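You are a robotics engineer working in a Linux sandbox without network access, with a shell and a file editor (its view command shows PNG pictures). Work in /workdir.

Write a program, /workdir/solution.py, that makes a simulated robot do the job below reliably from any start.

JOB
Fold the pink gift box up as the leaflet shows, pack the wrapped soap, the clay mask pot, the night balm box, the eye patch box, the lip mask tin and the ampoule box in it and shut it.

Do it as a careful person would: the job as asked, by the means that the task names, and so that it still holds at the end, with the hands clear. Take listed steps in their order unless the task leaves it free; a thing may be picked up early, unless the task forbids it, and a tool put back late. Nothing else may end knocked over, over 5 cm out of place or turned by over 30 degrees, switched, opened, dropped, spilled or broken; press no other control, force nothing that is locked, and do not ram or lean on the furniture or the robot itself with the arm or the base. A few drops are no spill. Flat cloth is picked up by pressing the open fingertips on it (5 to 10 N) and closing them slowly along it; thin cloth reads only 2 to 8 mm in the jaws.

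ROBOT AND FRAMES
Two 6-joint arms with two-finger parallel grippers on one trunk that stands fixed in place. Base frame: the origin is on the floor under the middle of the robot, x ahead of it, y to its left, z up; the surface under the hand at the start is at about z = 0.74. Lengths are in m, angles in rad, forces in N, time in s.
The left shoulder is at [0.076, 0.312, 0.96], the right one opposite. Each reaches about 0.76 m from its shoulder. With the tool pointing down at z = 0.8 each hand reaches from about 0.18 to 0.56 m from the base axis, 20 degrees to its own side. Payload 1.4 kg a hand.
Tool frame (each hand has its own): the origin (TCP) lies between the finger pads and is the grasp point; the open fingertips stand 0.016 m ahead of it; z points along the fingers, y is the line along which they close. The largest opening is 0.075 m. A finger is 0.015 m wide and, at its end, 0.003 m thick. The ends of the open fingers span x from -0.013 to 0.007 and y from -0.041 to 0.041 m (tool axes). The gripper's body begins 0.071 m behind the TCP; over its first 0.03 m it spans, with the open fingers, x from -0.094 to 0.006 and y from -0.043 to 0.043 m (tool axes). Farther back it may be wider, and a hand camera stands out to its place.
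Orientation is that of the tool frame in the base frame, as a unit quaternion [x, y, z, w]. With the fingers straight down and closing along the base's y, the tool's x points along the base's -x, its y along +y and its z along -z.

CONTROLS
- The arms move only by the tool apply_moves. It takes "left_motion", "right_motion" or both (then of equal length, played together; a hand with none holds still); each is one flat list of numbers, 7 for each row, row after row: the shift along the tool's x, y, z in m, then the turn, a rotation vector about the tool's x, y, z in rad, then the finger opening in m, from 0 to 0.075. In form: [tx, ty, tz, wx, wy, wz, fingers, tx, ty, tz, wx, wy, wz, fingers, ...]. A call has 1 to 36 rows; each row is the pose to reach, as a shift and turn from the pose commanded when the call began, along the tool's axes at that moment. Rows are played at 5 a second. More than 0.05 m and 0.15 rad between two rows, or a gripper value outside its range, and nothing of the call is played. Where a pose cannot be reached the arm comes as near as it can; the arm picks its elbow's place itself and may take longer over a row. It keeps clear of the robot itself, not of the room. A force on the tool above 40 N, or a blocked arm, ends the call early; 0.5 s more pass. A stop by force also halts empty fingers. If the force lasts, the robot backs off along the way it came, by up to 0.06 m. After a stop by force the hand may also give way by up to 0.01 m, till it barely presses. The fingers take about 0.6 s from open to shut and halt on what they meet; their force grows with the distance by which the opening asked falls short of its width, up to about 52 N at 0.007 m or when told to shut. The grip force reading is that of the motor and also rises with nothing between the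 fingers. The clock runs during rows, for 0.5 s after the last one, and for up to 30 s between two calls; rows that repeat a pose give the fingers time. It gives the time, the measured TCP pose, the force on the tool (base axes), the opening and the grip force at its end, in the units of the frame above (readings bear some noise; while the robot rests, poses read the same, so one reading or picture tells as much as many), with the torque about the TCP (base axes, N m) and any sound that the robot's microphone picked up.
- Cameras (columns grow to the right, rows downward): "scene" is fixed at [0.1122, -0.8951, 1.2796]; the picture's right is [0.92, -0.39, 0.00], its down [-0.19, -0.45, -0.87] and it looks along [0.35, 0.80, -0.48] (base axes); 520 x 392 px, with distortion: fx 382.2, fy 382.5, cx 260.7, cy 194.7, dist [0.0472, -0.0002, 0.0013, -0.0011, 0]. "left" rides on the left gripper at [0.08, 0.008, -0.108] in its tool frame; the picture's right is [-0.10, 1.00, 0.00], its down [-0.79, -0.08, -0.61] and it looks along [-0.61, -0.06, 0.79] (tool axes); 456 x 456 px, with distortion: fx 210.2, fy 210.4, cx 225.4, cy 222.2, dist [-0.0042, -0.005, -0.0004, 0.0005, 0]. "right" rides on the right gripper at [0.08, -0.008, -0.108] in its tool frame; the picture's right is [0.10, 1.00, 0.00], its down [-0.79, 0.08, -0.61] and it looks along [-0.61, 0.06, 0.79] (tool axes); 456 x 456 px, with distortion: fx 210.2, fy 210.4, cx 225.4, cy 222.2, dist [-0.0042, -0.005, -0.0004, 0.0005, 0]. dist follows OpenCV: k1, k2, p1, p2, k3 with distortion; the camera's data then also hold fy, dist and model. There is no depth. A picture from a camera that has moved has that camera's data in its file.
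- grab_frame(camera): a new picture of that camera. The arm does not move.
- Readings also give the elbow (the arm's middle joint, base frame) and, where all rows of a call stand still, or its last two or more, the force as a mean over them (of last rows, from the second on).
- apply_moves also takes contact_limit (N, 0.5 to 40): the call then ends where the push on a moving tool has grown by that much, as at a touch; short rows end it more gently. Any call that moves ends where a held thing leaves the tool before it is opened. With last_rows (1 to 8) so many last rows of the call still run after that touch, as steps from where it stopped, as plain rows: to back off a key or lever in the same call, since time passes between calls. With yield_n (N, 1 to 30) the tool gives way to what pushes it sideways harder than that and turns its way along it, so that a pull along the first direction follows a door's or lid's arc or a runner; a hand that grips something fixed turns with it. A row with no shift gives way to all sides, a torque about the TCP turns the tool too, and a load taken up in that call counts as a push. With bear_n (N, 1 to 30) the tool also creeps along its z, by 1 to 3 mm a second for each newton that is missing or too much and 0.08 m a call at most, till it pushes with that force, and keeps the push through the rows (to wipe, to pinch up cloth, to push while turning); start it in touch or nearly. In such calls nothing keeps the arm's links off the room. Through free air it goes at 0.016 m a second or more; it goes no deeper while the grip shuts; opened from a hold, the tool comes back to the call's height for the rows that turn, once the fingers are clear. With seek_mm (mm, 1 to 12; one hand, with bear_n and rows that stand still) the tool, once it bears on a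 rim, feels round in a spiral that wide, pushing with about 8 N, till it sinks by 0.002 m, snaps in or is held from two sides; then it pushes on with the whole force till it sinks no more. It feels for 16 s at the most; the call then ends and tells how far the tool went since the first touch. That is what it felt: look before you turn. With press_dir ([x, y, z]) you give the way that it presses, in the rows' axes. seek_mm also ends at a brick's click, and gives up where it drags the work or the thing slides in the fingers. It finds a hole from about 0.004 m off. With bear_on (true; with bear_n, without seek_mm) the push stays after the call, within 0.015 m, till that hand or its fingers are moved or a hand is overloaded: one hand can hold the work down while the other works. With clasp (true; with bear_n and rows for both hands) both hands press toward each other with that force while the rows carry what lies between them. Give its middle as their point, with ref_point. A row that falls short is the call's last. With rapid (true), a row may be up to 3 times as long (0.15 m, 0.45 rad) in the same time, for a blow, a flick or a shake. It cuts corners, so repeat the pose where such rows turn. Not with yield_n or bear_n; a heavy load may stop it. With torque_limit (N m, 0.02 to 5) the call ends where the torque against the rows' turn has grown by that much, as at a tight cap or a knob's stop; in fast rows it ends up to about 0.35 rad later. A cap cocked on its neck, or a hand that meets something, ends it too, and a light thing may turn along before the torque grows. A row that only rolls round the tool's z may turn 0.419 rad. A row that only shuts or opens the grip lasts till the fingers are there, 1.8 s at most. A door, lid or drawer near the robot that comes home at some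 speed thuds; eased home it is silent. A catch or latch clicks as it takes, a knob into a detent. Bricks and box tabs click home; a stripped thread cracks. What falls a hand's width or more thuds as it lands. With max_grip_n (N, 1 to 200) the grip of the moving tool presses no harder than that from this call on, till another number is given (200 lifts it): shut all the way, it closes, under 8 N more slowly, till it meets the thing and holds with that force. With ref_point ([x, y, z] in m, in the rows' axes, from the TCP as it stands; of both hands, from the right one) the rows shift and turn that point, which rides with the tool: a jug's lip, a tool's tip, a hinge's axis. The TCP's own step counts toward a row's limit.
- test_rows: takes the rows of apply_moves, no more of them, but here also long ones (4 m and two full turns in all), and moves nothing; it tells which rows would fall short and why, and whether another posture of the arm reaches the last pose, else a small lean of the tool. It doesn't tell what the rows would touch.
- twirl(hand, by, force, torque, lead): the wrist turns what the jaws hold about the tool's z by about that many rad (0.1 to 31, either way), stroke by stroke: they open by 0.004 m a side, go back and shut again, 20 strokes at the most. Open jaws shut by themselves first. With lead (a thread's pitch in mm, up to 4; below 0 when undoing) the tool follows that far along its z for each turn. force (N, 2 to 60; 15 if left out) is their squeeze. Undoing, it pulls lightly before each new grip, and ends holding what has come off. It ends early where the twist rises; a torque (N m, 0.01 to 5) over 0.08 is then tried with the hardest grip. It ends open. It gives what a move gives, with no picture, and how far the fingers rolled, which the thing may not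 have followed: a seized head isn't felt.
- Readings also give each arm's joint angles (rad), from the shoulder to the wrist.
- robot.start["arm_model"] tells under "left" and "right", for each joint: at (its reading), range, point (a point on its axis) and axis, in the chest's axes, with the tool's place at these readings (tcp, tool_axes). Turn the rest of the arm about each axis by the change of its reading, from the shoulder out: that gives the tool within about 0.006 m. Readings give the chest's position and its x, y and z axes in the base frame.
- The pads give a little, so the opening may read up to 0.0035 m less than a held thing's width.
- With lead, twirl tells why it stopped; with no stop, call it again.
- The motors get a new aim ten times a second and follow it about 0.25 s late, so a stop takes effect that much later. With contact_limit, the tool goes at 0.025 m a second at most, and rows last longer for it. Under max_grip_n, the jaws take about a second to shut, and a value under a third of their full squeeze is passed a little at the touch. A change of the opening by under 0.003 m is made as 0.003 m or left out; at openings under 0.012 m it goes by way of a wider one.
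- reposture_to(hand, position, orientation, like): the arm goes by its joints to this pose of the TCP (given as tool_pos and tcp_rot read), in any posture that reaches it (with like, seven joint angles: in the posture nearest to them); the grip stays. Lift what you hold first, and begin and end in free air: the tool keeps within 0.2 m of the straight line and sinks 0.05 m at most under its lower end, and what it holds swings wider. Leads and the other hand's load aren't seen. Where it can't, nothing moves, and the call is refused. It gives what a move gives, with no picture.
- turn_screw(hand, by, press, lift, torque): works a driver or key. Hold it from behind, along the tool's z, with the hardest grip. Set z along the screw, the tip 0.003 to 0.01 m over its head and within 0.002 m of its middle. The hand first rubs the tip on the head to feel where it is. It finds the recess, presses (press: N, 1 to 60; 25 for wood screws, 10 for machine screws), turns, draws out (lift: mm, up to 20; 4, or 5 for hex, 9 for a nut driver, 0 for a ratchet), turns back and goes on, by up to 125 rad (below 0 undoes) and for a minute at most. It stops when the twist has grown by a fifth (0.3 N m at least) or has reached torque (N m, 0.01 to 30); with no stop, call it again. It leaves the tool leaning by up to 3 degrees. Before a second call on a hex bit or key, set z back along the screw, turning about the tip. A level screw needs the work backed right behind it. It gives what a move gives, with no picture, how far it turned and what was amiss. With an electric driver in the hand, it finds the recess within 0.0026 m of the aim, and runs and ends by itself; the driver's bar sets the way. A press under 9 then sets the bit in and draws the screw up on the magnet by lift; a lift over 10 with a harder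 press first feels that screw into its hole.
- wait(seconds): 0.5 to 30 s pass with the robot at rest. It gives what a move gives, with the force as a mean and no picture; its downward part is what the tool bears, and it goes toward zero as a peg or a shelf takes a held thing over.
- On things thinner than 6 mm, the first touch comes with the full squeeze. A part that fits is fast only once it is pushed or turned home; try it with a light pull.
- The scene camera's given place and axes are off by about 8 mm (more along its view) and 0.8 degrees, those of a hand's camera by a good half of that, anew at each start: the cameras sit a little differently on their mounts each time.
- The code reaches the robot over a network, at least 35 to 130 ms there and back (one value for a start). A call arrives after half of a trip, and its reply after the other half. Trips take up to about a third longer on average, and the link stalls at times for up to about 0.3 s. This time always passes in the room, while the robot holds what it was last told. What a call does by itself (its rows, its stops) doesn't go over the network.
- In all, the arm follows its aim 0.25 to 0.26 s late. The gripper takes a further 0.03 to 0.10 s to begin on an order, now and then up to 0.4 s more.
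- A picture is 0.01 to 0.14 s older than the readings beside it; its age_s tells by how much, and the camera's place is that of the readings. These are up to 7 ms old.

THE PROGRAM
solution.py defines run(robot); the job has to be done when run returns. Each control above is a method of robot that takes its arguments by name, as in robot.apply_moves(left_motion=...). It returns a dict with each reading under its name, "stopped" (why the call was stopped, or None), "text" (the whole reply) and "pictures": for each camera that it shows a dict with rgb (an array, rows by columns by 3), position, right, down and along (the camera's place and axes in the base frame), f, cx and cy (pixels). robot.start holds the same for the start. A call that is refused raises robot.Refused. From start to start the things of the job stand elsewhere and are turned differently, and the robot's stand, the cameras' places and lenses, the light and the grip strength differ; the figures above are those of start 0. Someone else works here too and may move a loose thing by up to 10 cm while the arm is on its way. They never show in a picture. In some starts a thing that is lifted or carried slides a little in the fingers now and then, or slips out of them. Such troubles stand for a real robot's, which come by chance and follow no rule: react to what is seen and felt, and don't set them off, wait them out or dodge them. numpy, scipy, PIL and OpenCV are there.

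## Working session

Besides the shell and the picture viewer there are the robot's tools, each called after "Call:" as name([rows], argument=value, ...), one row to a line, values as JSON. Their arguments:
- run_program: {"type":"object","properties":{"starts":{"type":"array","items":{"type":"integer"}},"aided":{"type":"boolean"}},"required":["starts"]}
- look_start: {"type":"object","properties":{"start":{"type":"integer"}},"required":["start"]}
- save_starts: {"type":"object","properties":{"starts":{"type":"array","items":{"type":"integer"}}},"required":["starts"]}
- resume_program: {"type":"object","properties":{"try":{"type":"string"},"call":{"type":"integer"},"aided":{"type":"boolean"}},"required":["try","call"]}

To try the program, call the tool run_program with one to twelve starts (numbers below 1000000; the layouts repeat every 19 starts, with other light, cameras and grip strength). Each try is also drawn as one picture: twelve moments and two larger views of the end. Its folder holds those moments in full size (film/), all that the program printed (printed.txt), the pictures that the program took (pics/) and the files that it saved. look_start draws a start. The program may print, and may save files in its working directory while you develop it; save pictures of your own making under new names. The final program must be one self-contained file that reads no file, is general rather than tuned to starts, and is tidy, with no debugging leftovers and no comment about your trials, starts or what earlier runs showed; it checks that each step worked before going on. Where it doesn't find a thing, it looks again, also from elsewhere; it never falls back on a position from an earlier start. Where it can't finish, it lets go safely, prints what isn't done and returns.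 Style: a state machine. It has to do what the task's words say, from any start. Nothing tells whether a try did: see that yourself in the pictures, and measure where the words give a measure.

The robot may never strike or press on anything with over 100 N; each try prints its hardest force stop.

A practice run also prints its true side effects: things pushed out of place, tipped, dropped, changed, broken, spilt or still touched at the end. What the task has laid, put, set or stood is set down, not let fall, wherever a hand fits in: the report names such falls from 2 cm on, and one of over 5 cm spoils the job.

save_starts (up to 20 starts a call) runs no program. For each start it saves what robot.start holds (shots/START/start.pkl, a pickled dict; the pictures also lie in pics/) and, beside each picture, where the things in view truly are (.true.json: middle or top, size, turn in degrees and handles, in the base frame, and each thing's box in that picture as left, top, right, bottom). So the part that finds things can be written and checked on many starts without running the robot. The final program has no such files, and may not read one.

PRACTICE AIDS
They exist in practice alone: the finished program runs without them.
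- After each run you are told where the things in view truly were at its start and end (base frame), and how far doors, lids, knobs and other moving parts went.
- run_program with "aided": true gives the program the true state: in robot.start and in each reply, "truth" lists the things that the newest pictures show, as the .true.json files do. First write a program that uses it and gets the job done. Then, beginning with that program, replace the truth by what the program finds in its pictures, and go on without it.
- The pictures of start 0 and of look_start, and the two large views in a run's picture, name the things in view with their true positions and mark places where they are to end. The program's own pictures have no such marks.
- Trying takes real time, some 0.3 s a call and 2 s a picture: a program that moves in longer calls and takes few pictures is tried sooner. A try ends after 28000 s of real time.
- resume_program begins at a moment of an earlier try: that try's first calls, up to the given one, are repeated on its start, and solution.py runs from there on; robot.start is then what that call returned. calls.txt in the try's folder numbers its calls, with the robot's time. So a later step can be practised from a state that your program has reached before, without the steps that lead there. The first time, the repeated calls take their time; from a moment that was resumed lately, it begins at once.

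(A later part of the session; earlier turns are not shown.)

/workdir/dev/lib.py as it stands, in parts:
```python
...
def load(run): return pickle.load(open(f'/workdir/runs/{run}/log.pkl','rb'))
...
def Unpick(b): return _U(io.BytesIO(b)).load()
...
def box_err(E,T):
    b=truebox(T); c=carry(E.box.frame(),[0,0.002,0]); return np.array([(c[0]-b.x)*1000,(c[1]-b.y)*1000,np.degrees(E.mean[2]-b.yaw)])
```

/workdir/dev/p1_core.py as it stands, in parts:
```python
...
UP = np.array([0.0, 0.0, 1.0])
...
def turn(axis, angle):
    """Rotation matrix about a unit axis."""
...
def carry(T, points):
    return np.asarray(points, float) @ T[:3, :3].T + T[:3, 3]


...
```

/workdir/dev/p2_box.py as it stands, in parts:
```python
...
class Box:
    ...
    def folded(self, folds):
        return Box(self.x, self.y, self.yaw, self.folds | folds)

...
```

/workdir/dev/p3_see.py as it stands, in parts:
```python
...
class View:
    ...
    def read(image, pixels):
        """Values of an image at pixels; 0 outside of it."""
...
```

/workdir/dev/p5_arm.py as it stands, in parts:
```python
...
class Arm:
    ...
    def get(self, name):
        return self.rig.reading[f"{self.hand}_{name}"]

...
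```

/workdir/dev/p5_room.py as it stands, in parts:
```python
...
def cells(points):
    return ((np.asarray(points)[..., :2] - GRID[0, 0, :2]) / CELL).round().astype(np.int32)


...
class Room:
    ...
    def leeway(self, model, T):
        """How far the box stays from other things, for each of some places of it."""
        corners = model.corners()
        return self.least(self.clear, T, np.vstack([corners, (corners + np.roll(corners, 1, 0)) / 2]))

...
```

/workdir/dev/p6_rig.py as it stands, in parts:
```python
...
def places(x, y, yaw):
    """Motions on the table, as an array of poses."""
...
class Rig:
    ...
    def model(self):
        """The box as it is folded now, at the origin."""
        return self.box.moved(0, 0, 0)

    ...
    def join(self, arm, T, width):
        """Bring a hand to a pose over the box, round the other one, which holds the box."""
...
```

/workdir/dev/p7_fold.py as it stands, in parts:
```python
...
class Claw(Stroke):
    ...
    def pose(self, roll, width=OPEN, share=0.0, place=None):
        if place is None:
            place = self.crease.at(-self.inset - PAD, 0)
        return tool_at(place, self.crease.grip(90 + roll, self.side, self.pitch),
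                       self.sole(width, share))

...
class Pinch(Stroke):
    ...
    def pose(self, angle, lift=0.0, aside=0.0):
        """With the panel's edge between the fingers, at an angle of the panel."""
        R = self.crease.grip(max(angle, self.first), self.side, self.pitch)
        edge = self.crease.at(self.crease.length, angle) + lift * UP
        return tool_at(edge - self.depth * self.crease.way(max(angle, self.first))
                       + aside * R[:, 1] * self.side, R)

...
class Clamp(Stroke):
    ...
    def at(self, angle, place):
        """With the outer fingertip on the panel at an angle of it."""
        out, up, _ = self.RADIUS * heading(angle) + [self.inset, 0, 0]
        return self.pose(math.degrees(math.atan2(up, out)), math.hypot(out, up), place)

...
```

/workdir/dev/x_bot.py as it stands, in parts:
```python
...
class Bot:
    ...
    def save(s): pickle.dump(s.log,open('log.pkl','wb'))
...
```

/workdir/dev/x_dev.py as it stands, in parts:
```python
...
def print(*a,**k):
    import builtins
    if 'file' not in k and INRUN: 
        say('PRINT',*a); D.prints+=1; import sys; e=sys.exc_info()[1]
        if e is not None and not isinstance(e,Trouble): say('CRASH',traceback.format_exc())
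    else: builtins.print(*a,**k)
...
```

```bash
cd /workdir; cat dev/x_dev.py; cat dev/at.sh; cat /tmp/sv2.py; cat /tmp/dryp.py | head -60
```

```text
# ---- development harness
import pickle, os, copy, time, io, inspect, traceback
np.set_printoptions(linewidth=220,suppress=True,precision=3)
INRUN='runs' in os.getcwd()
LOG=open('log.txt','w') if INRUN else None
NAMES={'right side':'near','left side':'far','front wall':'front','wall top':'top','inner wall':'inner','back wall':'back','lid':'lid','lid flap':'flap','right lid wing':'near wing','left lid wing':'far wing','right front ear':'near front ear','left front ear':'far front ear','right back ear':'near back ear','left back ear':'far back ear'}
ITEMS=['wrapped soap','clay mask pot','night balm box','eye patch box','lip mask tin','ampoule box']
CHEAT=False; RESUME=None; UNTIL=None; MAXT=3000; MAXFAIL=4
class D:
    n=0; log={}; T={}; fresh=[]; tag=''; prints=0; fails=0
class Enough(BaseException): pass
def say(*a): print(f'#{D.n}',*a,file=LOG,flush=True)
def print(*a,**k):
    import builtins
    if 'file' not in k and INRUN: 
        say('PRINT',*a); D.prints+=1; import sys; e=sys.exc_info()[1]
        if e is not None and not isinstance(e,Trouble): say('CRASH',traceback.format_exc())
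    else: builtins.print(*a,**k)
_call=Rig.call
def _note(rig,r):
    if r.get('truth'): D.fresh=[t['name'].replace('pink gift box ','') for t in r['truth']]
    for t in r.get('truth') or []: D.T[t['name'].replace('pink gift box ','')]=t
    D.log[D.n]=dict(last={k:v for k,v in rig.reading.items() if k not in('pictures','truth','arm_model')},T=dict(D.T),fresh=list(D.fresh),pics=dict(r.get('pictures') or {}),tag=D.tag,aim={h:a.aim for h,a in rig.arms.items()},mem={'tag':D.tag})
def _logged(rig,name,**kw):
    if rig.reading['time']>MAXT: raise Enough('time')
    r=_call(rig,name,**kw); D.n+=1; _note(rig,r)
    if name not in('grab_frame','test_rows'):
        f=inspect.currentframe().f_back; who=[]
        while f and len(who)<2:
            if f.f_code.co_name not in('move','call','main','run','<module>','<genexpr>','_perform') and not (f.f_code.co_name=='play' and isinstance(f.f_locals.get('self'),Arm)): who.append(f.f_code.co_name)
            f=f.f_back
        for h in HANDS:
            if h+'_motion' in kw: st(rig.arms[h],'  '+'<'.join(who))
    if name=='apply_moves' and 'out of reach' in r['text']: say('SHORT',[x for x in r['text'].split('\n') if 'out of reach' in x][0][55:])
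    if r.get('stopped'): say('STOP',r['stopped'][:110])
    if r.get('heard'): say('SOUND',r['heard'])
    return r
Rig.call=_logged
def truebox():
    b=D.T['pink gift box']; return Box(b['centre'][0],b['centre'][1],np.radians((b['yaw']+360)%360-180),{v:np.radians(D.T[k]['now']) for k,v in NAMES.items() if k in D.T})
def short(n): return ''.join(w[0] if i or ' ' in n else w for i,w in enumerate(n.split()))
def truth():
    if 'pink gift box' not in D.T: return ''
    b=D.T['pink gift box']
    return f"[{b['centre'][0]*1000:.0f} {b['centre'][1]*1000:.0f} {(b['centre'][2]-0.741)*1000:.0f} y{(b['yaw']+360)%360-180:.0f} t{b['tilt']}] "+' '.join(f"{short(v)}={D.T[k]['now']:.0f}" for k,v in NAMES.items() if k in D.fresh and abs(D.T[k]['now'])>0.7)
def st(arm,tag=''):
    T=arm.tool(); say(tag,arm.hand[0],'tip',((carry(T,TIP)-[0,0,TABLE])*1000).round().astype(int),'err',((carry(T,TIP)-carry(arm.goal,TIP))*1000).round().astype(int),f"w {arm.get('gripper_width')*1000:.1f} g {arm.get('grip_force'):.0f} F",np.round(arm.get('force')).astype(int),truth())
class _P(pickle.Pickler):
    def persistent_id(s,o): return o.__name__ if isinstance(o,type) and globals().get(o.__name__) is o and o.__module__==__name__ else None
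class _U(pickle.Unpickler):
    def persistent_load(s,i): return globals()[i]
def Pick(o):
    f=io.BytesIO(); _P(f).dump(o); return f.getvalue()
def Unpick(b): return _U(io.BytesIO(b)).load()
def snap(job):
    rig=job.rig; robot=rig.robot; keep=rig.reading; rig.robot=None
    rig.reading={k:v for k,v in keep.items() if k not in('pictures','truth')}
    D.log[D.n]['state']=Pick(job); rig.robot=robot; rig.reading=keep
_turn=Job.take_turn
def _take_turn(job):
    if UNTIL and job.waiting[0][1]==UNTIL: raise Enough('until')
    snap(job); D.tag=job.waiting[0][1]; say('TURN',D.tag,job.turns,f"t={job.rig.reading['time']:.0f}"); before=D.prints; _turn(job)
    D.fails=D.fails+1 if D.prints>before else 0
    if D.fails>=MAXFAIL: raise Enough('troubles')
Job.take_turn=_take_turn
_perform0=perform
def _perform(rig,plan,kinds,*a,**k):
    def told(box,*kind):
        s=plan(box,*kind)
        if box.x!=0: say('STROKE',type(s).__name__,[n for n in PANELS if s.outcomes and n in s.outcomes[0][0]],kind)
        return s
    t=time.time(); ok=_perform0(rig,told,kinds,*a,**k)
    if not ok: say('NOROOM',f'{time.time()-t:.0f}s')
    return ok
perform=_perform
_slide=Rig.slide
def _logged_slide(rig,goal):
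    say('SLIDE','by %.0f %.0f %.0f'%tuple((goal-rig.estimate.mean[:3])*[1000,1000,57.3]),'haul' if rig.handles() else 'drag'); _slide(rig,goal)
Rig.slide=_logged_slide
def main(job): job.run()
def run(robot):
    if robot.start.get('time',9)>1:
        L=pickle.load(open('/workdir/states/%s.pkl'%os.getcwd().split('_')[-1],'rb')); D.n=max(L); e=L[D.n]; D.T=dict(e['T']); D.fresh=e['fresh']
        D.log=L; job=Unpick(e['state']); job.rig.robot=robot; job.rig.left.laden=job.rig.right.laden=False; job.waiting=list(Job.STATES[-len(job.waiting):])
    else:
        job=Job(robot); _note(job.rig,robot.start); D.log[0]['start']={k:v for k,v in robot.start.items() if k!='pictures'}
    try: main(job)
    except (Trouble,Enough) as e: say('END',repr(e))
    except Exception: say('CRASH',traceback.format_exc())
    finally: say('FIN',f"t={job.rig.reading['time']:.0f}",truth()); pickle.dump(D.log,open('log.pkl','wb'))
_update=Estimate.update
def _logged_update(E,views,groups=(),least=0.52):
    before=Pick((E,[(v.camera,v.given,v.pivot,v.gain,np.packbits(v.free>0)) for v in views],list(groups))); t=time.time()
    mean0,cov0=E.mean.copy(),E.cov.copy()
    ok=_update(E,views,groups,least); D.log[D.n].setdefault('updates',[]).append(before); o=''
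    if 'pink gift box' in D.T:
        b=truebox(); c=carry(E.box.frame(),[0,0.002,0]); o=f"err {np.array([(c[0]-b.x)*1000,(c[1]-b.y)*1000,np.degrees(E.mean[2]-b.yaw)]).round(1)} "
        o+=' '.join(f"{short(v)} {E.angle(v):.0f}/{D.T[k]['now']:.0f}{'' if k in D.fresh else '?'}" if k in D.T else f"{short(v)} {E.angle(v):.0f}/-" for k,v in NAMES.items() if abs(E.angle(v))>2.5 or abs(D.T.get(k,{}).get('now',0))>2.5)
    else: o=' '.join(f"{short(v)} {E.angle(v):.0f}" for v in NAMES.values() if abs(E.angle(v))>2.5)
    bad=False
    if 'pink gift box' in D.T and D.n>0:
        wrong=[v for k,v in NAMES.items() if k in D.fresh and v not in('top','inner') and abs(E.angle(v)-D.T[k]['now'])>10]
        bad=not ok or wrong or np.hypot(c[0]-b.x,c[1]-b.y)>0.013 or ('inner wall' in D.fresh and abs(E.angle('top')+E.angle('inner')-np.degrees(b.folds['top']+b.folds['inner']))>14)
    say('GLANCE' if inspect.currentframe().f_back.f_code.co_name=='glance' else 'LOOK','BAD' if bad else 'good',ok,f'{E.agreement:.2f} at {E.mean[0]:.3f} {E.mean[1]:.3f} {np.degrees(E.mean[2]):.0f}',o,f'{time.time()-t:.1f}s')
    if bad and CHEAT:
        E.mean,E.cov=mean0,cov0
        c=carry(b.frame(),[0,-0.002,0]); E.place(Box(c[0],c[1],b.yaw),0.003)
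        for k,v in NAMES.items():
            if k in D.fresh: E.assume(v,np.radians(D.T[k]['now']),0.03)
        return True
    return ok
Estimate.update=_logged_update
def tv(*names):
    inv={v:k for k,v in NAMES.items()}
    return ' '.join(f"{short(n)}={D.T[inv[n]]['now']:.1f}{'' if inv[n] in D.fresh else '?'}" for n in names if inv[n] in D.T)
def local(arm):
    return (carry(inverse(truebox().frame()),carry(arm.tool(),TIP))*1000+[0,2,0]).round().astype(int)
def item_err(it):
    t=D.T.get(it.name)
    if t is None: return ''
    T=it.place; dy=(math.degrees(math.atan2(T[1,0],T[0,0]))-t['yaw']+it.period/2)%it.period-it.period/2
    return f"{it.name[:3]} {(T[0,3]-t['centre'][0])*1000:.0f},{(T[1,3]-t['centre'][1])*1000:.0f}"+('' if it.is_round else f",{dy:.0f}")+('' if it.name in D.fresh else '?')
def item_true(it):
    t=D.T.get(it.name)
    if t is None or 'pink gift box' not in D.T: return ''
    c=carry(inverse(truebox().frame()),t['centre'])*1000+[0,2,0]
    return f"{it.name[:3]} true uvz {c.round().astype(int)} yaw {(t['yaw']-D.T['pink gift box']['yaw'])%180:.0f} tilt {t['tilt']}"
_notice=Item.notice
def _logged_notice(it,view,sought):
    ok=_notice(it,view,sought)
    if ok: D.seen.append(item_err(it) or it.name[:3])
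    return ok
Item.notice=_logged_notice
_behold=Packer.behold
def _logged_behold(P,arm,item,sought=None):
    D.seen=[]; before=[(i.place,i.lost) for i in P.items]; ok=_behold(P,arm,item,sought)
    D.log[D.n]['behold']=(arm.hand,before,D.lastview.pose,np.packbits(D.lastview.free>0))
    say('SEE',inspect.currentframe().f_back.f_code.co_name,item.name[:3],ok,'|',' | '.join(D.seen),'||',item_true(item)); return ok
Packer.behold=_logged_behold
_view=Rig.view
def _logged_view(rig,camera):
    D.lastview=_view(rig,camera); return D.lastview
Rig.view=_logged_view
_fetch=Packer.fetch
def _logged_fetch(P,item,grip,put):
    say('FETCH',item.name,grip.arm.hand,grip.kind[1:],f'w{grip.width*1000:.0f}','seat %.0f %.0f %.0f'%tuple((put.seat[:3,3]-[0,0,FLOOR])*1000) if put.seat is not None else 'spot %.2f %.2f'%tuple(put.spot[:2,3]),f'{put.cost:.1f}')
    return _fetch(P,item,grip,put)
Packer.fetch=_logged_fetch
#!/bin/bash
# at.sh RUN FROM TO [regex]: the log between two calls
awk -v a=$2 -v b=$3 '{n=substr($1,2)+0} n>=a&&n<=b' /workdir/runs/$1/log.txt | sed -e 's/np\.\(int\|float\)64//g' -e 's/<perform//; s/<play//; s/ tip / /; s/\[ */[/g; s/  */ /g' -e 's/(the readings.*//' | grep -E "${4:-.}" | cut -c1-${W:-150}
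exec(open('/workdir/dev/lib.py').read())
for d in sorted(sum([glob.glob('/workdir/runs/%s*'%k) for k in sys.argv[1:]],[])):
    run=d.split('/')[-1]; L=load(run)
    n=sorted(n for n in L if 'state' in L[n])[1]; k=min(j for j in L if j>0 and 'scene' in L[j]['pics'])
    job=Unpick(L[n]['state']); rig=job.rig; rig.reading=L[k]['last']; rig.picture=lambda c: L[k]['pics'][c]
    v=rig.view('scene'); o=[]; P=[]
    for it in job.packer.items:
        T=it.sight(v); t=L[n]['T'].get(it.name)
        o.append('-' if T is None else '%.0f'%(1000*np.linalg.norm(T[:2,3]-t['centre'][:2])))
    print(run[-2:],' '.join(o),end=' | ')
exec(open('/workdir/dev/lib.py').read())
PREP=pickle.load(open('/tmp/prep.pkl','rb'))
def dry(k,at=None):
    r=R_(); r.start=start(k); job=Job(r); rig=job.rig; E=rig.estimate; out=[]; t0=time.time(); P=job.packer; TT=truth(k)
    pic,T,b=PREP[k]; v=View(pic); v.pose=T; E.place(Box(*b),0.001); rig.room=Room(v,rig.box)
    def slide(goal): out.append('>%.0f,%.0f,%.0f'%(goal[0]*100,goal[1]*100,np.degrees(goal[2]))); E.mean[:3]=goal
    rig.slide=slide
    for n in CREASES: E.mean[SLOT[n]]=np.radians({'back':40,'lid':5,'flap':45}.get(n,88))
    for it in P.items:
        t=TT[it.name]; it.place=pose(turn(UP,math.radians(t['yaw'])),[*t['centre'][:2],FLOOR])
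    def fetch(item,grip,put):
        out.append(f"{item.name[:3]}{grip.arm.hand[0]}{grip.kind[1]}"+('' if put.seat is not None else '@%.0f,%.0f'%tuple(put.spot[:2,3]*100))+(f'({put.cost:.0f})' if put.seat is not None else ''))
        if put.seat is None: item.place=put.spot
        else: item.place,item.packed=rig.place@put.seat,True
    P.fetch=fetch
    try:
        for _ in range(25):
            if P.step(): break
    except Trouble as e: out.append('TROUBLE '+str(e))
    print(k,'%.0f,%.0f,%.0f'%(b[0]*100,b[1]*100,np.degrees(b[2])),' '.join(out),'%.0fs'%(time.time()-t0),flush=True)
for k in eval(sys.argv[1]): dry(k)
```

```bash
cd /workdir; cat > /tmp/tray.py <<'E'
exec(open('/workdir/dev/lib.py').read())
for d in sorted(sum([glob.glob('/workdir/runs/%s*'%k) for k in sys.argv[1:]],[])):
    run=d.split('/')[-1]; L=load(run); last=None; o=[]
    for n in sorted(L):
        T=L[n]['T']; k=[x for x in T if 'tray' in x]
        if not k: continue
        t=T[k[0]]; p=np.r_[np.array(t['centre'][:2])*1000,t['yaw']]
        if last is not None and (np.linalg.norm(p[:2]-last[:2])>3 or abs(p[2]-last[2])>2): o.append('#%d(%s) %.0f,%.0f,%.0f'%(n,L[n]['tag'],*(p-last))); last=p
        if last is None: last=p
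    print(run,' '.join(o))
E
python3 /tmp/tray.py 078 079 080; grep -h "fold<" runs/080_*/log.txt | sed 's/.*F \[//; s/\].*//' | awk '{print int($3/2)*2}' | sort -n | uniq -c
```

```text
078_start21 
078_start22 
078_start23 
078_start26 #760(pack) -1,-3,1 #1016(pack) 1,3,1 #1019(pack) -12,-4,-1 #1039(pack) 3,1,0
078_start27 #996(pack) 5,0,1
078_start30 
078_start31 #704(pack) 9,2,2
078_start33 
078_start34 
078_start35 
078_start36 
078_start37 
079_start38 #860(shut) 1,3,0
079_start39 
079_start40 
079_start43 #221(ears) -15,22,-9
079_start44 #1051(shut) 3,16,-4 #1126(shut) 11,43,-9
079_start45 #772(pack) 4,-2,1
079_start46 
079_start47 
079_start48 
079_start49 #901(shut) 7,39,-10 #979(shut) 21,47,-2
079_start51 
079_start53 
080_start39 #223(ears) -19,38,-15
080_start44 
080_start49 
080_start53 
080_start54 
080_start55 #1216(shut) -1,3,-1 #1262(shut) -3,12,-1
080_start56 
080_start57 
080_start58 
080_start59 
080_start61 
080_start65 
      2 -4
     14 -2
     23 0
     73 2
     21 4
     14 6
     11 8
      9 10
     13 12
     13 14
      6 16
      4 18
      1 20
      4 22
      3 24
      1 26
```

```bash
cd /workdir; W=140 dev/at.sh 080_start39 190 226; echo; W=140 dev/at.sh 079_start43 195 223 "TURN|SLIDE|LOOK|haul|STROKE|PRINT"; python3 - <<'E'
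exec(open('/workdir/dev/lib.py').read())
for run,a,b in (('080_start39',150,230),('079_start43',150,230)):
    L=load(run)
    for n in range(a,b):
        if n in L and L[n]['pics']:
            k=[x for x in L[n]['T'] if 'tray' in x][0]; t=L[n]['T'][k]
            print(run,n,list(L[n]['pics']),k in L[n]['fresh'],t['centre'],t['yaw'],t.get('size'))
E
```

```text
#191 GLANCE good True 0.70 at 0.338 -0.047 16 err [-1.1 2.3 -0.4] near 91/90? far 90/88 nfe 82/79? ffe -12/-11 nbe -20/-20 fbe -12/-11 0.1s
#191 STROKE Fork ['far front ear'] (1, 5)
#192 play l [408 93 30] err [0 1 3] w 40.0 g 0 F [0 -1 2] [339 -47 0 y16 t0] far=88 ffe=-11
#193 settle l [409 92 27] err [0 1 0] w 40.0 g 0 F [-1 1 2] [339 -47 0 y16 t0] far=88 ffe=-11
#194 play l [411 92 26] err [0 0 0] w 12.1 g 0 F [-6 3 1] [339 -47 0 y16 t0] far=88 ffe=-11
#195 play l [397 9 26] err [-5 1 -3] w 5.3 g 8 F [1 0 1] [339 -47 1 y16 t0] far=82 back=-2 lid=1 ffe=137
#196 play l [397 9 26] err [-5 1 -3] w 5.3 g 8 F [0 -1 0] [339 -47 1 y16 t0] far=82 back=-2 lid=1 ffe=137
#197 play l [387 13 26] err [16 -28 -4] w 4.0 g 0 F [5 -2 0] [339 -47 0 y16 t0] far=83 back=-1 lid=1 ffe=125
#197 STOP stopped in row 5 (left hand): the held thing left the tool; the commanded pose is now the measured one
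#198 play r [390 -242 -1] err [11 11 8] w 0.0 g 46 F [1 -1 18] [339 -47 0 y16 t0] far=83 back=-1 lid=1 ffe=125
#199 play l [372 40 28] err [0 -1 -2] w 4.0 g 0 F [1 -2 -1] [339 -47 0 y16 t0] far=83 back=-1 lid=1 ffe=83
#200 play l [372 40 28] err [0 -2 -2] w 1.8 g 9 F [4 -3 -1] [339 -46 1 y16 t1] far=82 front=1 back=-2 lid=2 ffe=85
#201 play l [365 37 21] err [2 -2 0] w 2.0 g 7 F [6 -3 3] [339 -46 1 y16 t1] far=92 back=-2 lid=2 ffe=85
#202 play l [362 39 19] err [-1 0 -3] w 24.9 g 0 F [4 -2 -1] [339 -46 0 y16 t0] far=89 back=-1 lid=1 ffe=76
#203 play l [369 35 85] err [6 -4 -7] w 24.9 g 0 F [0 -1 -2] [339 -46 0 y16 t0] far=88 back=-1 lid=1 ffe=76
#204 lift_off<unpin r [389 -243 11] err [-1 -1 -3] w 0.0 g 45 F [0 -1 -4] [339 -46 0 y16 t0] far=88 back=-1 lid=1 ffe=76
#205 unpin r [392 -241 76] err [3 1 -3] w 0.0 g 46 F [0 0 -2] [339 -46 0 y16 t0] far=88 back=-1 lid=1 nfe=79 ffe=76
#205 TURN ears 2 t=335
#206 rise<fly r [390 -241 97] err [1 0 -3] w 0.0 g 45 F [1 0 -2] [339 -46 0 y16 t0] far=88 back=-1 lid=1 nfe=79 ffe=76
#207 travel<fly r [259 -382 199] err [-1 -2 -1] w 74.8 g 0 F [1 0 -2] [339 -46 0 y16 t0] near=90 far=88 back=-1 nfe=79 ffe=76 fbe=-11
#208 travel<fly l [382 33 137] err [0 -2 -3] w 74.8 g 0 F [0 0 -3] [339 -46 0 y16 t0] near=90 far=88 back=-1 nfe=79 ffe=76 fbe=-11
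#210 LOOK good True 0.78 at 0.341 -0.047 15 err [1.6 1.3 -0.5] near 92/90 far 90/88 nfe 80/79 ffe 76/76 nbe -20/-20? fbe -11/-11 0.7s
#210 SLIDE by 30 -45 14 haul
#211 travel<fly l [433 -16 106] err [0 5 3] w 39.6 g 0 F [-5 4 1] [339 -46 0 y16 t0] far=88 back=-1 nfe=79 ffe=76 fbe=-11
#212 pin<haul l [436 -19 36] err [2 2 4] w 39.6 g 0 F [0 0 2] [339 -46 0 y16 t0] far=88 back=-1 nfe=79 ffe=76 fbe=-11
#213 settle<pin l [434 -20 34] err [0 1 1] w 39.6 g 0 F [0 0 2] [339 -46 0 y16 t0] far=88 back=-1 nfe=79 ffe=76 fbe=-11
#214 pin<haul l [434 -22 33] err [1 -1 0] w 1.5 g 20 F [-2 3 2] [345 -44 0 y15 t0] far=90 nfe=79 ffe=76 fbe=-11
#215 haul<slide l [455 -47 34] err [1 -2 -1] w 1.5 g 20 F [-7 6 0] [374 -88 1 y28 t1] far=90 front=1 back=-1 nfe=79 ffe=76 fbe=-11
#216 unpin<haul l [456 -47 34] err [1 -2 -1] w 39.6 g 0 F [-7 6 1] [374 -88 0 y28 t0] far=89 nfe=79 ffe=76 fbe=-11
#217 unpin<haul l [459 -51 96] err [5 -6 -4] w 39.6 g 0 F [1 0 -2] [374 -88 0 y28 t0] near=90 far=89 nfe=79 ffe=76 fbe=-11
#218 travel<fly r [260 -381 200] err [0 -1 0] w 74.8 g 0 F [2 0 0] [374 -88 0 y28 t0] far=89 nfe=79 ffe=76 fbe=-11
#219 travel<fly l [370 -82 140] err [2 -3 -1] w 74.6 g 0 F [-1 1 -2] [374 -88 0 y28 t0] near=90 far=89 nfe=79 ffe=76 fbe=-11
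#221 LOOK good True 0.76 at 0.373 -0.090 28 err [-1.5 -0.2 -0.1] near 92/90 far 91/89 nfe 80/79 ffe 76/76 nbe -20/-20? fbe -11/-11 0.2s
#221 STROKE Fork ['near back ear'] (-1, 5)
#222 travel<fly l [338 80 82] err [-2 1 0] w 0.0 g 42 F [2 -2 -1] [374 -88 0 y28 t0] near=90 far=89 nfe=79 ffe=76
#223 touch<bear l [341 80 16] err [1 1 4] w 0.0 g 42 F [0 -1 2] [374 -88 0 y28 t0] near=90 far=89 nfe=79 ffe=76
#224 settle<touch l [341 79 13] err [1 0 0] w 0.0 g 42 F [-2 1 2] [374 -88 0 y28 t0] near=90 far=89 nfe=79 ffe=76
#225 touch<bear l [340 79 3] err [0 0 1] w 0.0 g 41 F [0 1 2] [374 -88 0 y28 t0] near=90 far=89 nfe=79 ffe=76
#226 touch<bear l [341 79 2] err [0 0 1] w 0.0 g 41 F [-2 3 6] [374 -88 0 y28 t0] near=90 far=89 nfe=79 ffe=76

#203 STROKE Fork ['near back ear'] (-1, 5)
#215 TURN ears 3 t=357
#220 LOOK good True 0.80 at 0.374 -0.113 24 err [-0.4 4.7 -0.5] near 90/92 far 92/88 nfe 79/79 ffe 79/79? nbe 79/79 fbe -7/-9 0.8s
#220 STROKE Squeeze ['near back ear'] (1, 0)
080_start39 152 ['right'] True [0.558, 0.167, 0.747] -88.0 [0.19, 0.26, 0.014]
080_start39 153 ['scene'] True [0.558, 0.167, 0.747] -88.0 [0.19, 0.26, 0.014]
080_start39 169 ['right'] False [0.558, 0.167, 0.747] -88.0 [0.19, 0.26, 0.014]
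080_start39 170 ['scene'] False [0.558, 0.167, 0.747] -88.0 [0.19, 0.26, 0.014]
080_start39 179 ['right'] False [0.558, 0.167, 0.747] -88.0 [0.19, 0.26, 0.014]
080_start39 180 ['scene'] False [0.558, 0.167, 0.747] -88.0 [0.19, 0.26, 0.014]
080_start39 190 ['left'] False [0.558, 0.167, 0.747] -88.0 [0.19, 0.26, 0.014]
080_start39 191 ['scene'] False [0.558, 0.167, 0.747] -88.0 [0.19, 0.26, 0.014]
080_start39 209 ['left'] False [0.558, 0.167, 0.747] -88.0 [0.19, 0.26, 0.014]
080_start39 210 ['scene'] False [0.558, 0.167, 0.747] -88.0 [0.19, 0.26, 0.014]
080_start39 220 ['left'] False [0.558, 0.167, 0.747] -88.0 [0.19, 0.26, 0.014]
080_start39 221 ['scene'] False [0.558, 0.167, 0.747] -88.0 [0.19, 0.26, 0.014]
079_start43 156 ['right'] False [0.512, 0.2, 0.747] -81.0 [0.19, 0.26, 0.014]
079_start43 157 ['scene'] False [0.512, 0.2, 0.747] -81.0 [0.19, 0.26, 0.014]
079_start43 166 ['left'] False [0.512, 0.2, 0.747] -81.0 [0.19, 0.26, 0.014]
079_start43 167 ['scene'] False [0.512, 0.2, 0.747] -81.0 [0.19, 0.26, 0.014]
079_start43 182 ['left'] False [0.512, 0.2, 0.747] -81.0 [0.19, 0.26, 0.014]
079_start43 183 ['scene'] False [0.512, 0.2, 0.747] -81.0 [0.19, 0.26, 0.014]
079_start43 192 ['left'] False [0.512, 0.2, 0.747] -81.0 [0.19, 0.26, 0.014]
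079_start43 193 ['scene'] False [0.512, 0.2, 0.747] -81.0 [0.19, 0.26, 0.014]
079_start43 202 ['right'] False [0.512, 0.2, 0.747] -81.0 [0.19, 0.26, 0.014]
079_start43 203 ['scene'] False [0.512, 0.2, 0.747] -81.0 [0.19, 0.26, 0.014]
079_start43 219 ['right'] False [0.512, 0.2, 0.747] -81.0 [0.19, 0.26, 0.014]
079_start43 220 ['scene'] False [0.512, 0.2, 0.747] -81.0 [0.19, 0.26, 0.014]
```

```bash
cd /workdir; python3 - <<'E'
exec(open('/workdir/dev/lib.py').read())
from PIL import Image
L=load('080_start39')
ims=[]
for n in (153,170,180,191,210,221):
    a=L[n]['pics']['scene']['rgb']; a=cv2.resize(a[60:300,100:460],None,fx=1.3,fy=1.3); cv2.putText(a,str(n),(5,20),0,0.7,(255,255,0),2); ims.append(a)
Image.fromarray(np.vstack([np.hstack(ims[:3]),np.hstack(ims[3:])])).save('/tmp/a.png')
E
W=130 dev/at.sh 080_start39 150 191 "TURN|SLIDE|LOOK|haul|drag|STROKE|PRINT"
```

```text
#153 STROKE Fork ['near front ear'] (-1, 5)
#165 TURN ears 1 t=260
#170 LOOK good True 0.76 at 0.369 -0.180 -11 err [-0.8 0.7 0. ] near 91/90 far 91/88 nfe 84/79 ffe -13/-11 nbe -20/-20 fbe -12/-11
#170 SLIDE by -30 135 28 haul
#172 pin<haul r [463 -198 34] err [0 0 1] w 40.0 g 0 F [0 0 2] [370 -179 0 y-11 t0] far=88 nfe=79 ffe=-11 fbe=-11
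#173 pin<haul r [462 -198 32] err [0 0 0] w 1.5 g 20 F [-3 -1 0] [368 -179 0 y-11 t0] far=91 nfe=79 ffe=-11 fbe=-11
#174 haul<slide r [433 -17 37] err [3 1 2] w 1.5 g 20 F [-5 -3 0] [344 -45 2 y15 t1] far=90 nfe=79 ffe=-11 fbe=-11
#175 settle<haul r [430 -20 35] err [-1 -1 0] w 1.5 g 20 F [2 2 1] [339 -47 1 y16 t0] far=90 nfe=79 ffe=-11 fbe=-11
#176 unpin<haul r [428 -20 33] err [-3 -2 -2] w 39.6 g 0 F [-1 -2 -2] [339 -47 0 y16 t0] far=88 nfe=79 ffe=-11 fbe=-11
#177 unpin<haul r [432 -15 94] err [2 3 -6] w 39.6 g 0 F [0 -1 -2] [339 -47 0 y16 t0] far=88 nfe=79 ffe=-11 fbe=-11
#180 LOOK good True 0.78 at 0.338 -0.048 16 err [-1.7 1.1 -0.3] near 91/90 far 91/88 nfe 82/79 ffe -12/-11 nbe -20/-20? fbe -12/-1
#180 STROKE Fork ['far front ear'] (1, 5)
#191 STROKE Fork ['far front ear'] (1, 5)
```

View /tmp/a.png

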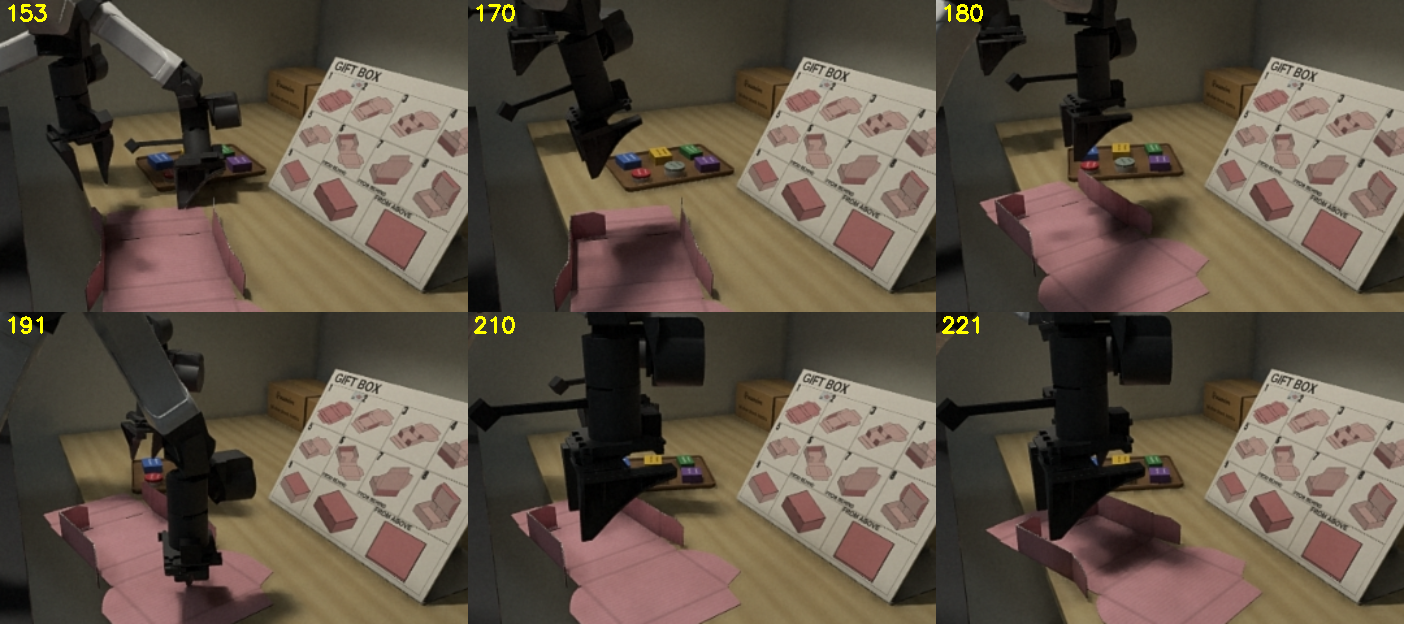

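```bash
cd /workdir; cat dev/p5_room.py; cat dev/lib.py; python3 - <<'E'
exec(open('/workdir/dev/lib.py').read())
from PIL import Image
ims=[]
for run in ('080_start39','079_start43'):
    L=load(run); n=sorted(n for n in L if 'state' in L[n])[1]; k=min(j for j in L if j>0 and 'scene' in L[j]['pics'])
    job=Unpick(L[n]['state']); R=job.rig.room
    print([a for a in R.__dict__])
    ims.append(L[k]['pics']['scene']['rgb'])
Image.fromarray(np.hstack(ims)).save('/tmp/a.png')
E
```

```text
# ---------------------------------------------------------------- the table

CELL = 0.005
PAPER = np.array([-0.08, 0.22])         # tint of the leaflet against that of the table
GRID = np.stack(np.meshgrid(np.arange(0.0, 1.0, CELL), np.arange(-1.0, 0.7, CELL), [TABLE],
                            indexing="ij"), -1)[:, :, 0]


def cells(points):
    return ((np.asarray(points)[..., :2] - GRID[0, 0, :2]) / CELL).round().astype(np.int32)


def opened(mask, size):
    return cv2.morphologyEx(mask.astype(np.uint8), cv2.MORPH_OPEN, np.ones((size, size), np.uint8))


def closed(mask, size):
    return cv2.morphologyEx(mask.astype(np.uint8), cv2.MORPH_CLOSE, np.ones((size, size), np.uint8))


def largest(mask):
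    """The largest connected part of a mask."""
    count, labels, stats, _ = cv2.connectedComponentsWithStats(mask.astype(np.uint8))
    return labels == (1 + np.argmax(stats[1:, cv2.CC_STAT_AREA]) if count > 1 else -1)


def hull(mask):
    filled = np.zeros(mask.shape, np.uint8)
    if mask.any():
        cv2.fillConvexPoly(filled, cv2.convexHull(cv2.findNonZero(mask.astype(np.uint8))), 1)
    return filled > 0


def distances(mask):
    """For each cell of the table's map, how far it is from the nearest cell outside a mask."""
    return cv2.distanceTransform(mask.astype(np.uint8), cv2.DIST_L2, 5) * CELL


class Room:
    """A map of where the table bears the box, and of what is in its way."""

    def __init__(self, view, box):
        """From a picture of the whole table, whose colour is that round the box."""
        pixels, card = view.project(GRID), np.zeros(GRID.shape[:2], np.uint8)
        for polygon in np.split(cells(box.corners())[:, ::-1], CORNER_SPLITS):
            cv2.fillConvexPoly(card, polygon, 1)
        tint, light = view.read(view.tint, pixels), view.read(view.light, pixels)
        off = distances(card == 0)
        ring = (off > 0.015) & (off < 0.1) & (light > 2) & (GRID[..., 0] > box.x - 0.05)
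        odd = np.linalg.norm(tint - np.median(tint[ring], 0), axis=-1)
        dark = np.median(light[ring]) - light
        wood = opened((odd < 0.08) & (dark < 0.6), 5)
        labels = cv2.connectedComponents(wood | (off < 0.025))[1]
        wood &= labels == labels[tuple(cells([box.x, box.y]))]
        self.inside = distances(hull(wood)) - CELL
        things = opened((odd > 0.15) & (off > 0.015) & (self.inside > 0.02), 3)
        self.clear = distances((closed(things, 9) == 0) & (GRID[..., 0] > SLAB - 0.055))
        paper = np.linalg.norm(tint - np.median(tint[ring], 0) - PAPER, axis=-1) < 0.13
        paper = hull(largest(closed(opened(paper & (dark < 0.5) & (self.inside > 0), 2), 3)))
        foot = np.where(paper, GRID[..., 0], np.inf).min(0)
        self.leaflet = distances(~paper | (foot > foot.min() + 0.07))

    @staticmethod
    def at(field, points):
        """The value of a map under each of some points."""
        where = np.clip(cells(points), 0, np.array(field.shape) - 1)
        return field[where[..., 0], where[..., 1]]

    def least(self, field, T, points):
        """The least value of a map under some points, for each of some motions."""
        where = T[:, :2, :3] @ np.asarray(points).T + T[:, :2, 3:]
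        return self.at(field, where.swapaxes(1, 2)).min(1)

    def spares(self, points):
        """Whether the middles of a hand's parts keep clear of the leaflet, which leans back."""
        return self.at(self.leaflet, points) + 0.3 * np.minimum(points[..., 2] - TABLE, 0.1) > 0.06

    def bears(self, T, points, spare):
        return self.least(self.inside, T, points) > spare if len(points) else True

    def spots(self):
        """Points of the table where a small thing may be put down."""
        return GRID[::4, ::4][(np.minimum(self.inside, self.clear - 0.015) > 0.045)[::4, ::4]]

    def leeway(self, model, T):
        """How far the box stays from other things, for each of some places of it."""
        corners = model.corners()
        return self.least(self.clear, T, np.vstack([corners, (corners + np.roll(corners, 1, 0)) / 2]))

    def passable(self, model, now, shifts):
        """Which shifts of x, y and yaw keep the box on the table and clear of other things."""
        good = np.ones(len(shifts), bool)
        for measure, least in ((lambda T: self.least(self.inside, T, [[0, 0, 0], [0, -0.1, 0]]), 0.05),
                               (lambda T: self.leeway(model, T), 0.014)):
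            least = min(least, measure(places(*now)[None])[0])
            for t in (1.0, 0.66, 0.33):
                good[good] = measure(places(*(now + t * shifts[good]).T)) >= least
        return good
import pickle,json,glob,os,sys,time
for f in sorted(glob.glob('/workdir/dev/p[1-9]*_*.py')): exec(compile(open(f).read(),f,'exec'))
np.set_printoptions(linewidth=200,suppress=True,precision=3)
def load(run): return pickle.load(open(f'/workdir/runs/{run}/log.pkl','rb'))
def meas(l,h): return pose(Rotation.from_quat(l[h+'_tcp_rot']).as_matrix(),l[h+'_tool_pos'])
NAMES={'right side':'near','left side':'far','front wall':'front','wall top':'top','inner wall':'inner','back wall':'back','lid':'lid','lid flap':'flap','right lid wing':'near wing','left lid wing':'far wing','right front ear':'near front ear','left front ear':'far front ear','right back ear':'near back ear','left back ear':'far back ear'}
def truebox(T):
    b=T['pink gift box']; return Box(b['centre'][0],b['centre'][1],np.radians((b['yaw']+360)%360-180),{v:np.radians(T[k]['now']) for k,v in NAMES.items() if k in T})
def draw(view,box,scale=2,reach=3,gamma=0.6):
    im=cv2.resize((255*(view.rgb[...,::-1]/255.)**gamma).astype(np.uint8),None,fx=scale,fy=scale,interpolation=cv2.INTER_CUBIC)
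    e=Edges(view,box); m,s=e.match(reach)
    for p,o,l,k in zip(e.pixels,e.outline,e.line,s):
        cv2.circle(im,tuple(int(v) for v in ((p+0.5)*scale-0.5).round()),1,((0,255,0) if o else (255,0,0) if l else (255,255,0)) if k>0.2 else (0,0,255),-1)
    return im
def sheet(ims,cols,out='/workdir/v/a.png'):
    H=max(i.shape[0] for i in ims);W=max(i.shape[1] for i in ims)
    ims=[cv2.copyMakeBorder(i,0,H-i.shape[0],0,W-i.shape[1],0) for i in ims]
    while len(ims)%cols: ims.append(np.zeros_like(ims[0]))
    cv2.imwrite(out,np.vstack([np.hstack(ims[r:r+cols]) for r in range(0,len(ims),cols)]))
def truth(k):
    T={}
    for f in glob.glob(f'/workdir/shots/{k}/pics/*.true.json'):
        d=json.load(open(f)); d=d if isinstance(d,list) else d.get('things',d)
        for t in d: T[t['name'].replace('pink gift box ','')]=t
    return T
def start(k): return pickle.load(open(f'/workdir/shots/{k}/start.pkl','rb'))
class R_: pass
def mkrig(s):
    r=R_(); r.start=s; return Rig(r)
import io
class _U(pickle.Unpickler):
    def persistent_load(s,i): return globals()[i]
def Unpick(b): return _U(io.BytesIO(b)).load()
def replay(L,n,k=0):
    """estimate before, views and groups of the look that ended at call n"""
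    E,vs,groups=Unpick(L[n]['updates'][k]); views=[]
    for i,(cam,given,pivot,gain,free) in enumerate(vs):
        m=max(j for j in L if j<=n and cam in L[j]['pics'])
        v=View(L[m]['pics'][cam],cam); v.pose=v.given=given; v.pivot,v.gain,v.free=pivot,gain,(np.unpackbits(free)[:v.free.size].reshape(v.free.shape) if free.ndim==1 else free).astype(np.float32); views.append(v)
    return E,views,groups
def looks(L): return [n for n in L if 'updates' in L[n]]
def snapshot(run,n): return Unpick(load(run)[n]['state'])
def experiment():
    s=open('/tmp/e.py').read(); exec(s,globals())
def rig_at(L,n,E=None):
    r=R_(); r.start=L[0]['start']; rig=Rig(r); rig.reading=L[n]['last']
    if E: rig.estimate=E
    return rig
def box_err(E,T):
    b=truebox(T); c=carry(E.box.frame(),[0,0.002,0]); return np.array([(c[0]-b.x)*1000,(c[1]-b.y)*1000,np.degrees(E.mean[2]-b.yaw)])
['inside', 'clear', 'leaflet']
['inside', 'clear', 'leaflet']
```

View /tmp/a.png

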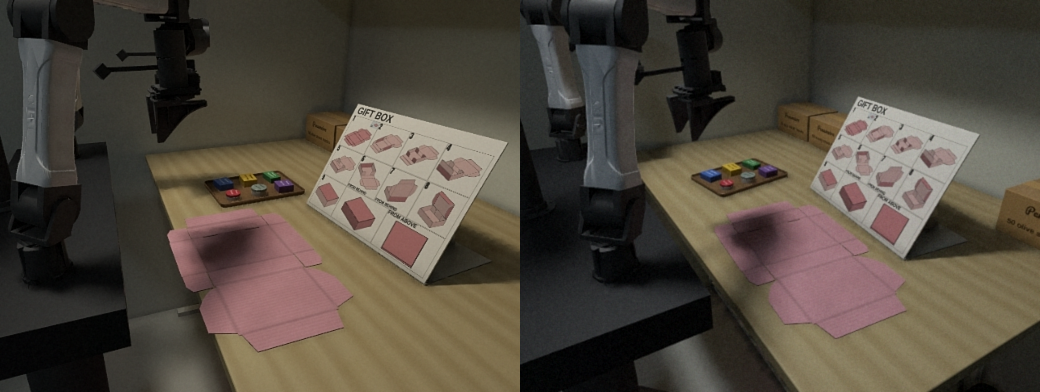

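```bash
cd /workdir; cat > /tmp/tr2.py <<'E'
exec(open('/workdir/dev/lib.py').read())
from PIL import Image
ims=[]
for d in sorted(sum([glob.glob('/workdir/runs/%s*'%k) for k in sys.argv[1:]],[])):
    run=d.split('/')[-1]; L=load(run); n=sorted(n for n in L if 'state' in L[n])[1]
    job=Unpick(L[n]['state']); R=job.rig.room; T=L[n]['T']; t=T[[x for x in T if 'tray' in x][0]]
    c=np.array([[1,1,0],[-1,1,0],[-1,-1,0],[1,-1,0]])*np.array(t['size'])/2
    o=carry(pose(turn(UP,math.radians(t['yaw'])),t['centre']),np.linspace(c,np.roll(c,1,0),12).reshape(-1,3))
    near=o[o[:,1]<t['centre'][1]]
    print(run[-2:],'%.0f'%(1000*R.at(R.clear,near).max()),'e%.0f'%(1000*np.linalg.norm(box_err(job.rig.estimate,T)[:2])/1000),end=' | ')
    if run in('080_start39','079_start43','079_start39'):
        im=np.dstack([(R.clear>0)*200,(R.inside>0)*100+50,np.clip(R.clear*3000,0,255)]).astype(np.uint8); im=cv2.resize(im,None,fx=4,fy=4,interpolation=0)
        for p in o: cv2.circle(im,tuple(int(v) for v in (cells(p)[::-1]*4+2)),2,(255,255,0),-1)
        ims.append(im[200:700,600:1150])
if ims: Image.fromarray(np.hstack(ims)).save('/tmp/a.png')
E
python3 /tmp/tr2.py 078 079 080
```

```text
21 14 e4 | Traceback (most recent call last):
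  File "/tmp/tr2.py", line 6, in <module>
    job=Unpick(L[n]['state']); R=job.rig.room; T=L[n]['T']; t=T[[x for x in T if 'tray' in x][0]]
                                                                ~~~~~~~~~~~~~~~~~~~~~~~~~~~~~^^^
IndexError: list index out of range
```

View /tmp/a.png

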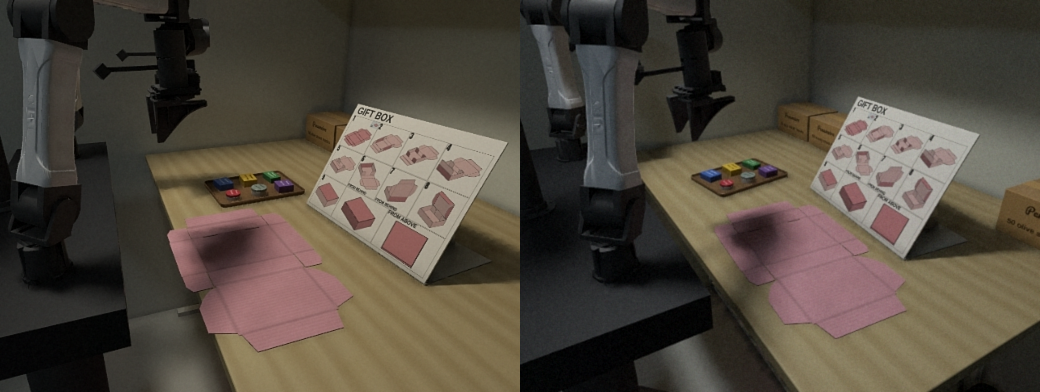

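```bash
cd /workdir; python3 - <<'E'
s=open('/tmp/tr2.py').read()
s=s.replace("t=T[[x for x in T if 'tray' in x][0]]","t=next((v for m in sorted(L) for x,v in L[m]['T'].items() if 'tray' in x),None)\n    if t is None: print(run[-2:],'no tray',end=' | '); continue")
open('/tmp/tr2.py','w').write(s)
E
python3 /tmp/tr2.py 078 079 080
```

```text
21 14 e4 | 22 18 e4 | 23 21 e5 | 26 25 e4 | 27 21 e6 | 30 18 e2 | 31 35 e2 | 33 29 e7 | 34 21 e4 | 35 11 e2 | 36 14 e2 | 37 25 e1 | 38 18 e4 | 39 11 e2 | 40 14 e5 | 43 18 e5 | 44 25 e3 | 45 11 e1 | 46 18 e4 | 47 14 e2 | 48 18 e3 | 49 18 e3 | 51 18 e1 | 53 15 e3 | 39 11 e2 | 44 25 e2 | 49 18 e4 | 53 15 e3 | 54 26 e6 | 55 11 e2 | 56 15 e1 | 57 18 e2 | 58 11 e3 | 59 20 e6 | 61 21 e3 | 65 18 e4 | 
```

View /tmp/a.png

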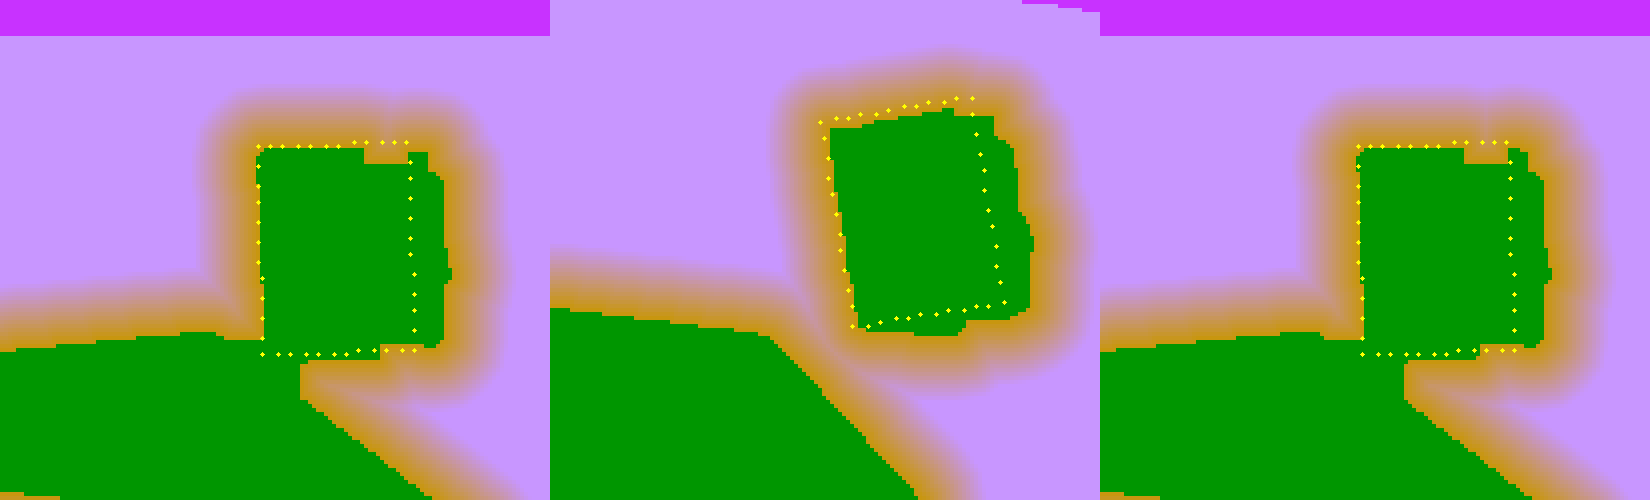

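```bash
cd /workdir; cat > /tmp/tr3.py <<'E'
exec(open('/workdir/dev/lib.py').read())
for run,n0,a,b in (('080_start39',165,(0.369,-0.180,-11),(0.339,-0.045,17)),):
    L=load(run); job=Unpick(L[n0]['state']); R=job.rig.room; m=job.rig.model.folded({'near front ear':1.4})
    a,b=np.array(a)*[1,1,1/57.3],np.array(b)*[1,1,1/57.3]
    print((R.leeway(m,places(*np.linspace(a,b,13).T))*1000).round())
E
python3 /tmp/tr3.py; W=130 dev/at.sh 079_start43 100 203 "SLIDE|LOOK"; sed -i "s/if run in('080_start39','079_start43','079_start39')/if run in('078_start31','078_start33','080_start54')/; s/im\[200:700,600:1150\]/im[150:650,600:1150]/" /tmp/tr2.py; python3 /tmp/tr2.py 078_start3[13] 080_start54
```

```text
[35. 40. 45. 41. 25. 10.  5. 10. 15. 11. 15. 20. 27.]
#119 LOOK good True 0.82 at 0.394 -0.198 -3 err [1.3 3. -0.4] near 95/92 far 89/88 nfe -30/-33? ffe -10/-9 nbe -32/-34 fbe -10/-9 
#147 LOOK good True 0.81 at 0.396 -0.199 -3 err [2.3 3.1 -0.3] near 90/91 far 91/87 nfe 80/79 ffe -11/-9 nbe -31/-34 fbe -10/-9? 0
#147 SLIDE by -90 135 14 haul
#157 LOOK good True 0.74 at 0.311 -0.065 11 err [-2. 5.5 -0. ] near 91/91 far 90/88 nfe 80/79 ffe -10/-9 nbe -31/-34? fbe -9/-9 0.
#183 LOOK good True 0.73 at 0.313 -0.065 11 err [-0.1 6.1 0. ] near 93/91 far 89/88 nfe 78/79 ffe 79/79 nbe -31/-33? fbe -9/-9 0.7
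#183 SLIDE by 60 -45 14 haul
#193 LOOK good True 0.76 at 0.373 -0.114 24 err [0.7 4.9 -0.1] near 93/91 far 89/88 nfe 79/79 ffe 79/79 nbe -32/-33? fbe -9/-9 0.2
31 35 e2 | 33 29 e7 | 54 26 e6 | 
```

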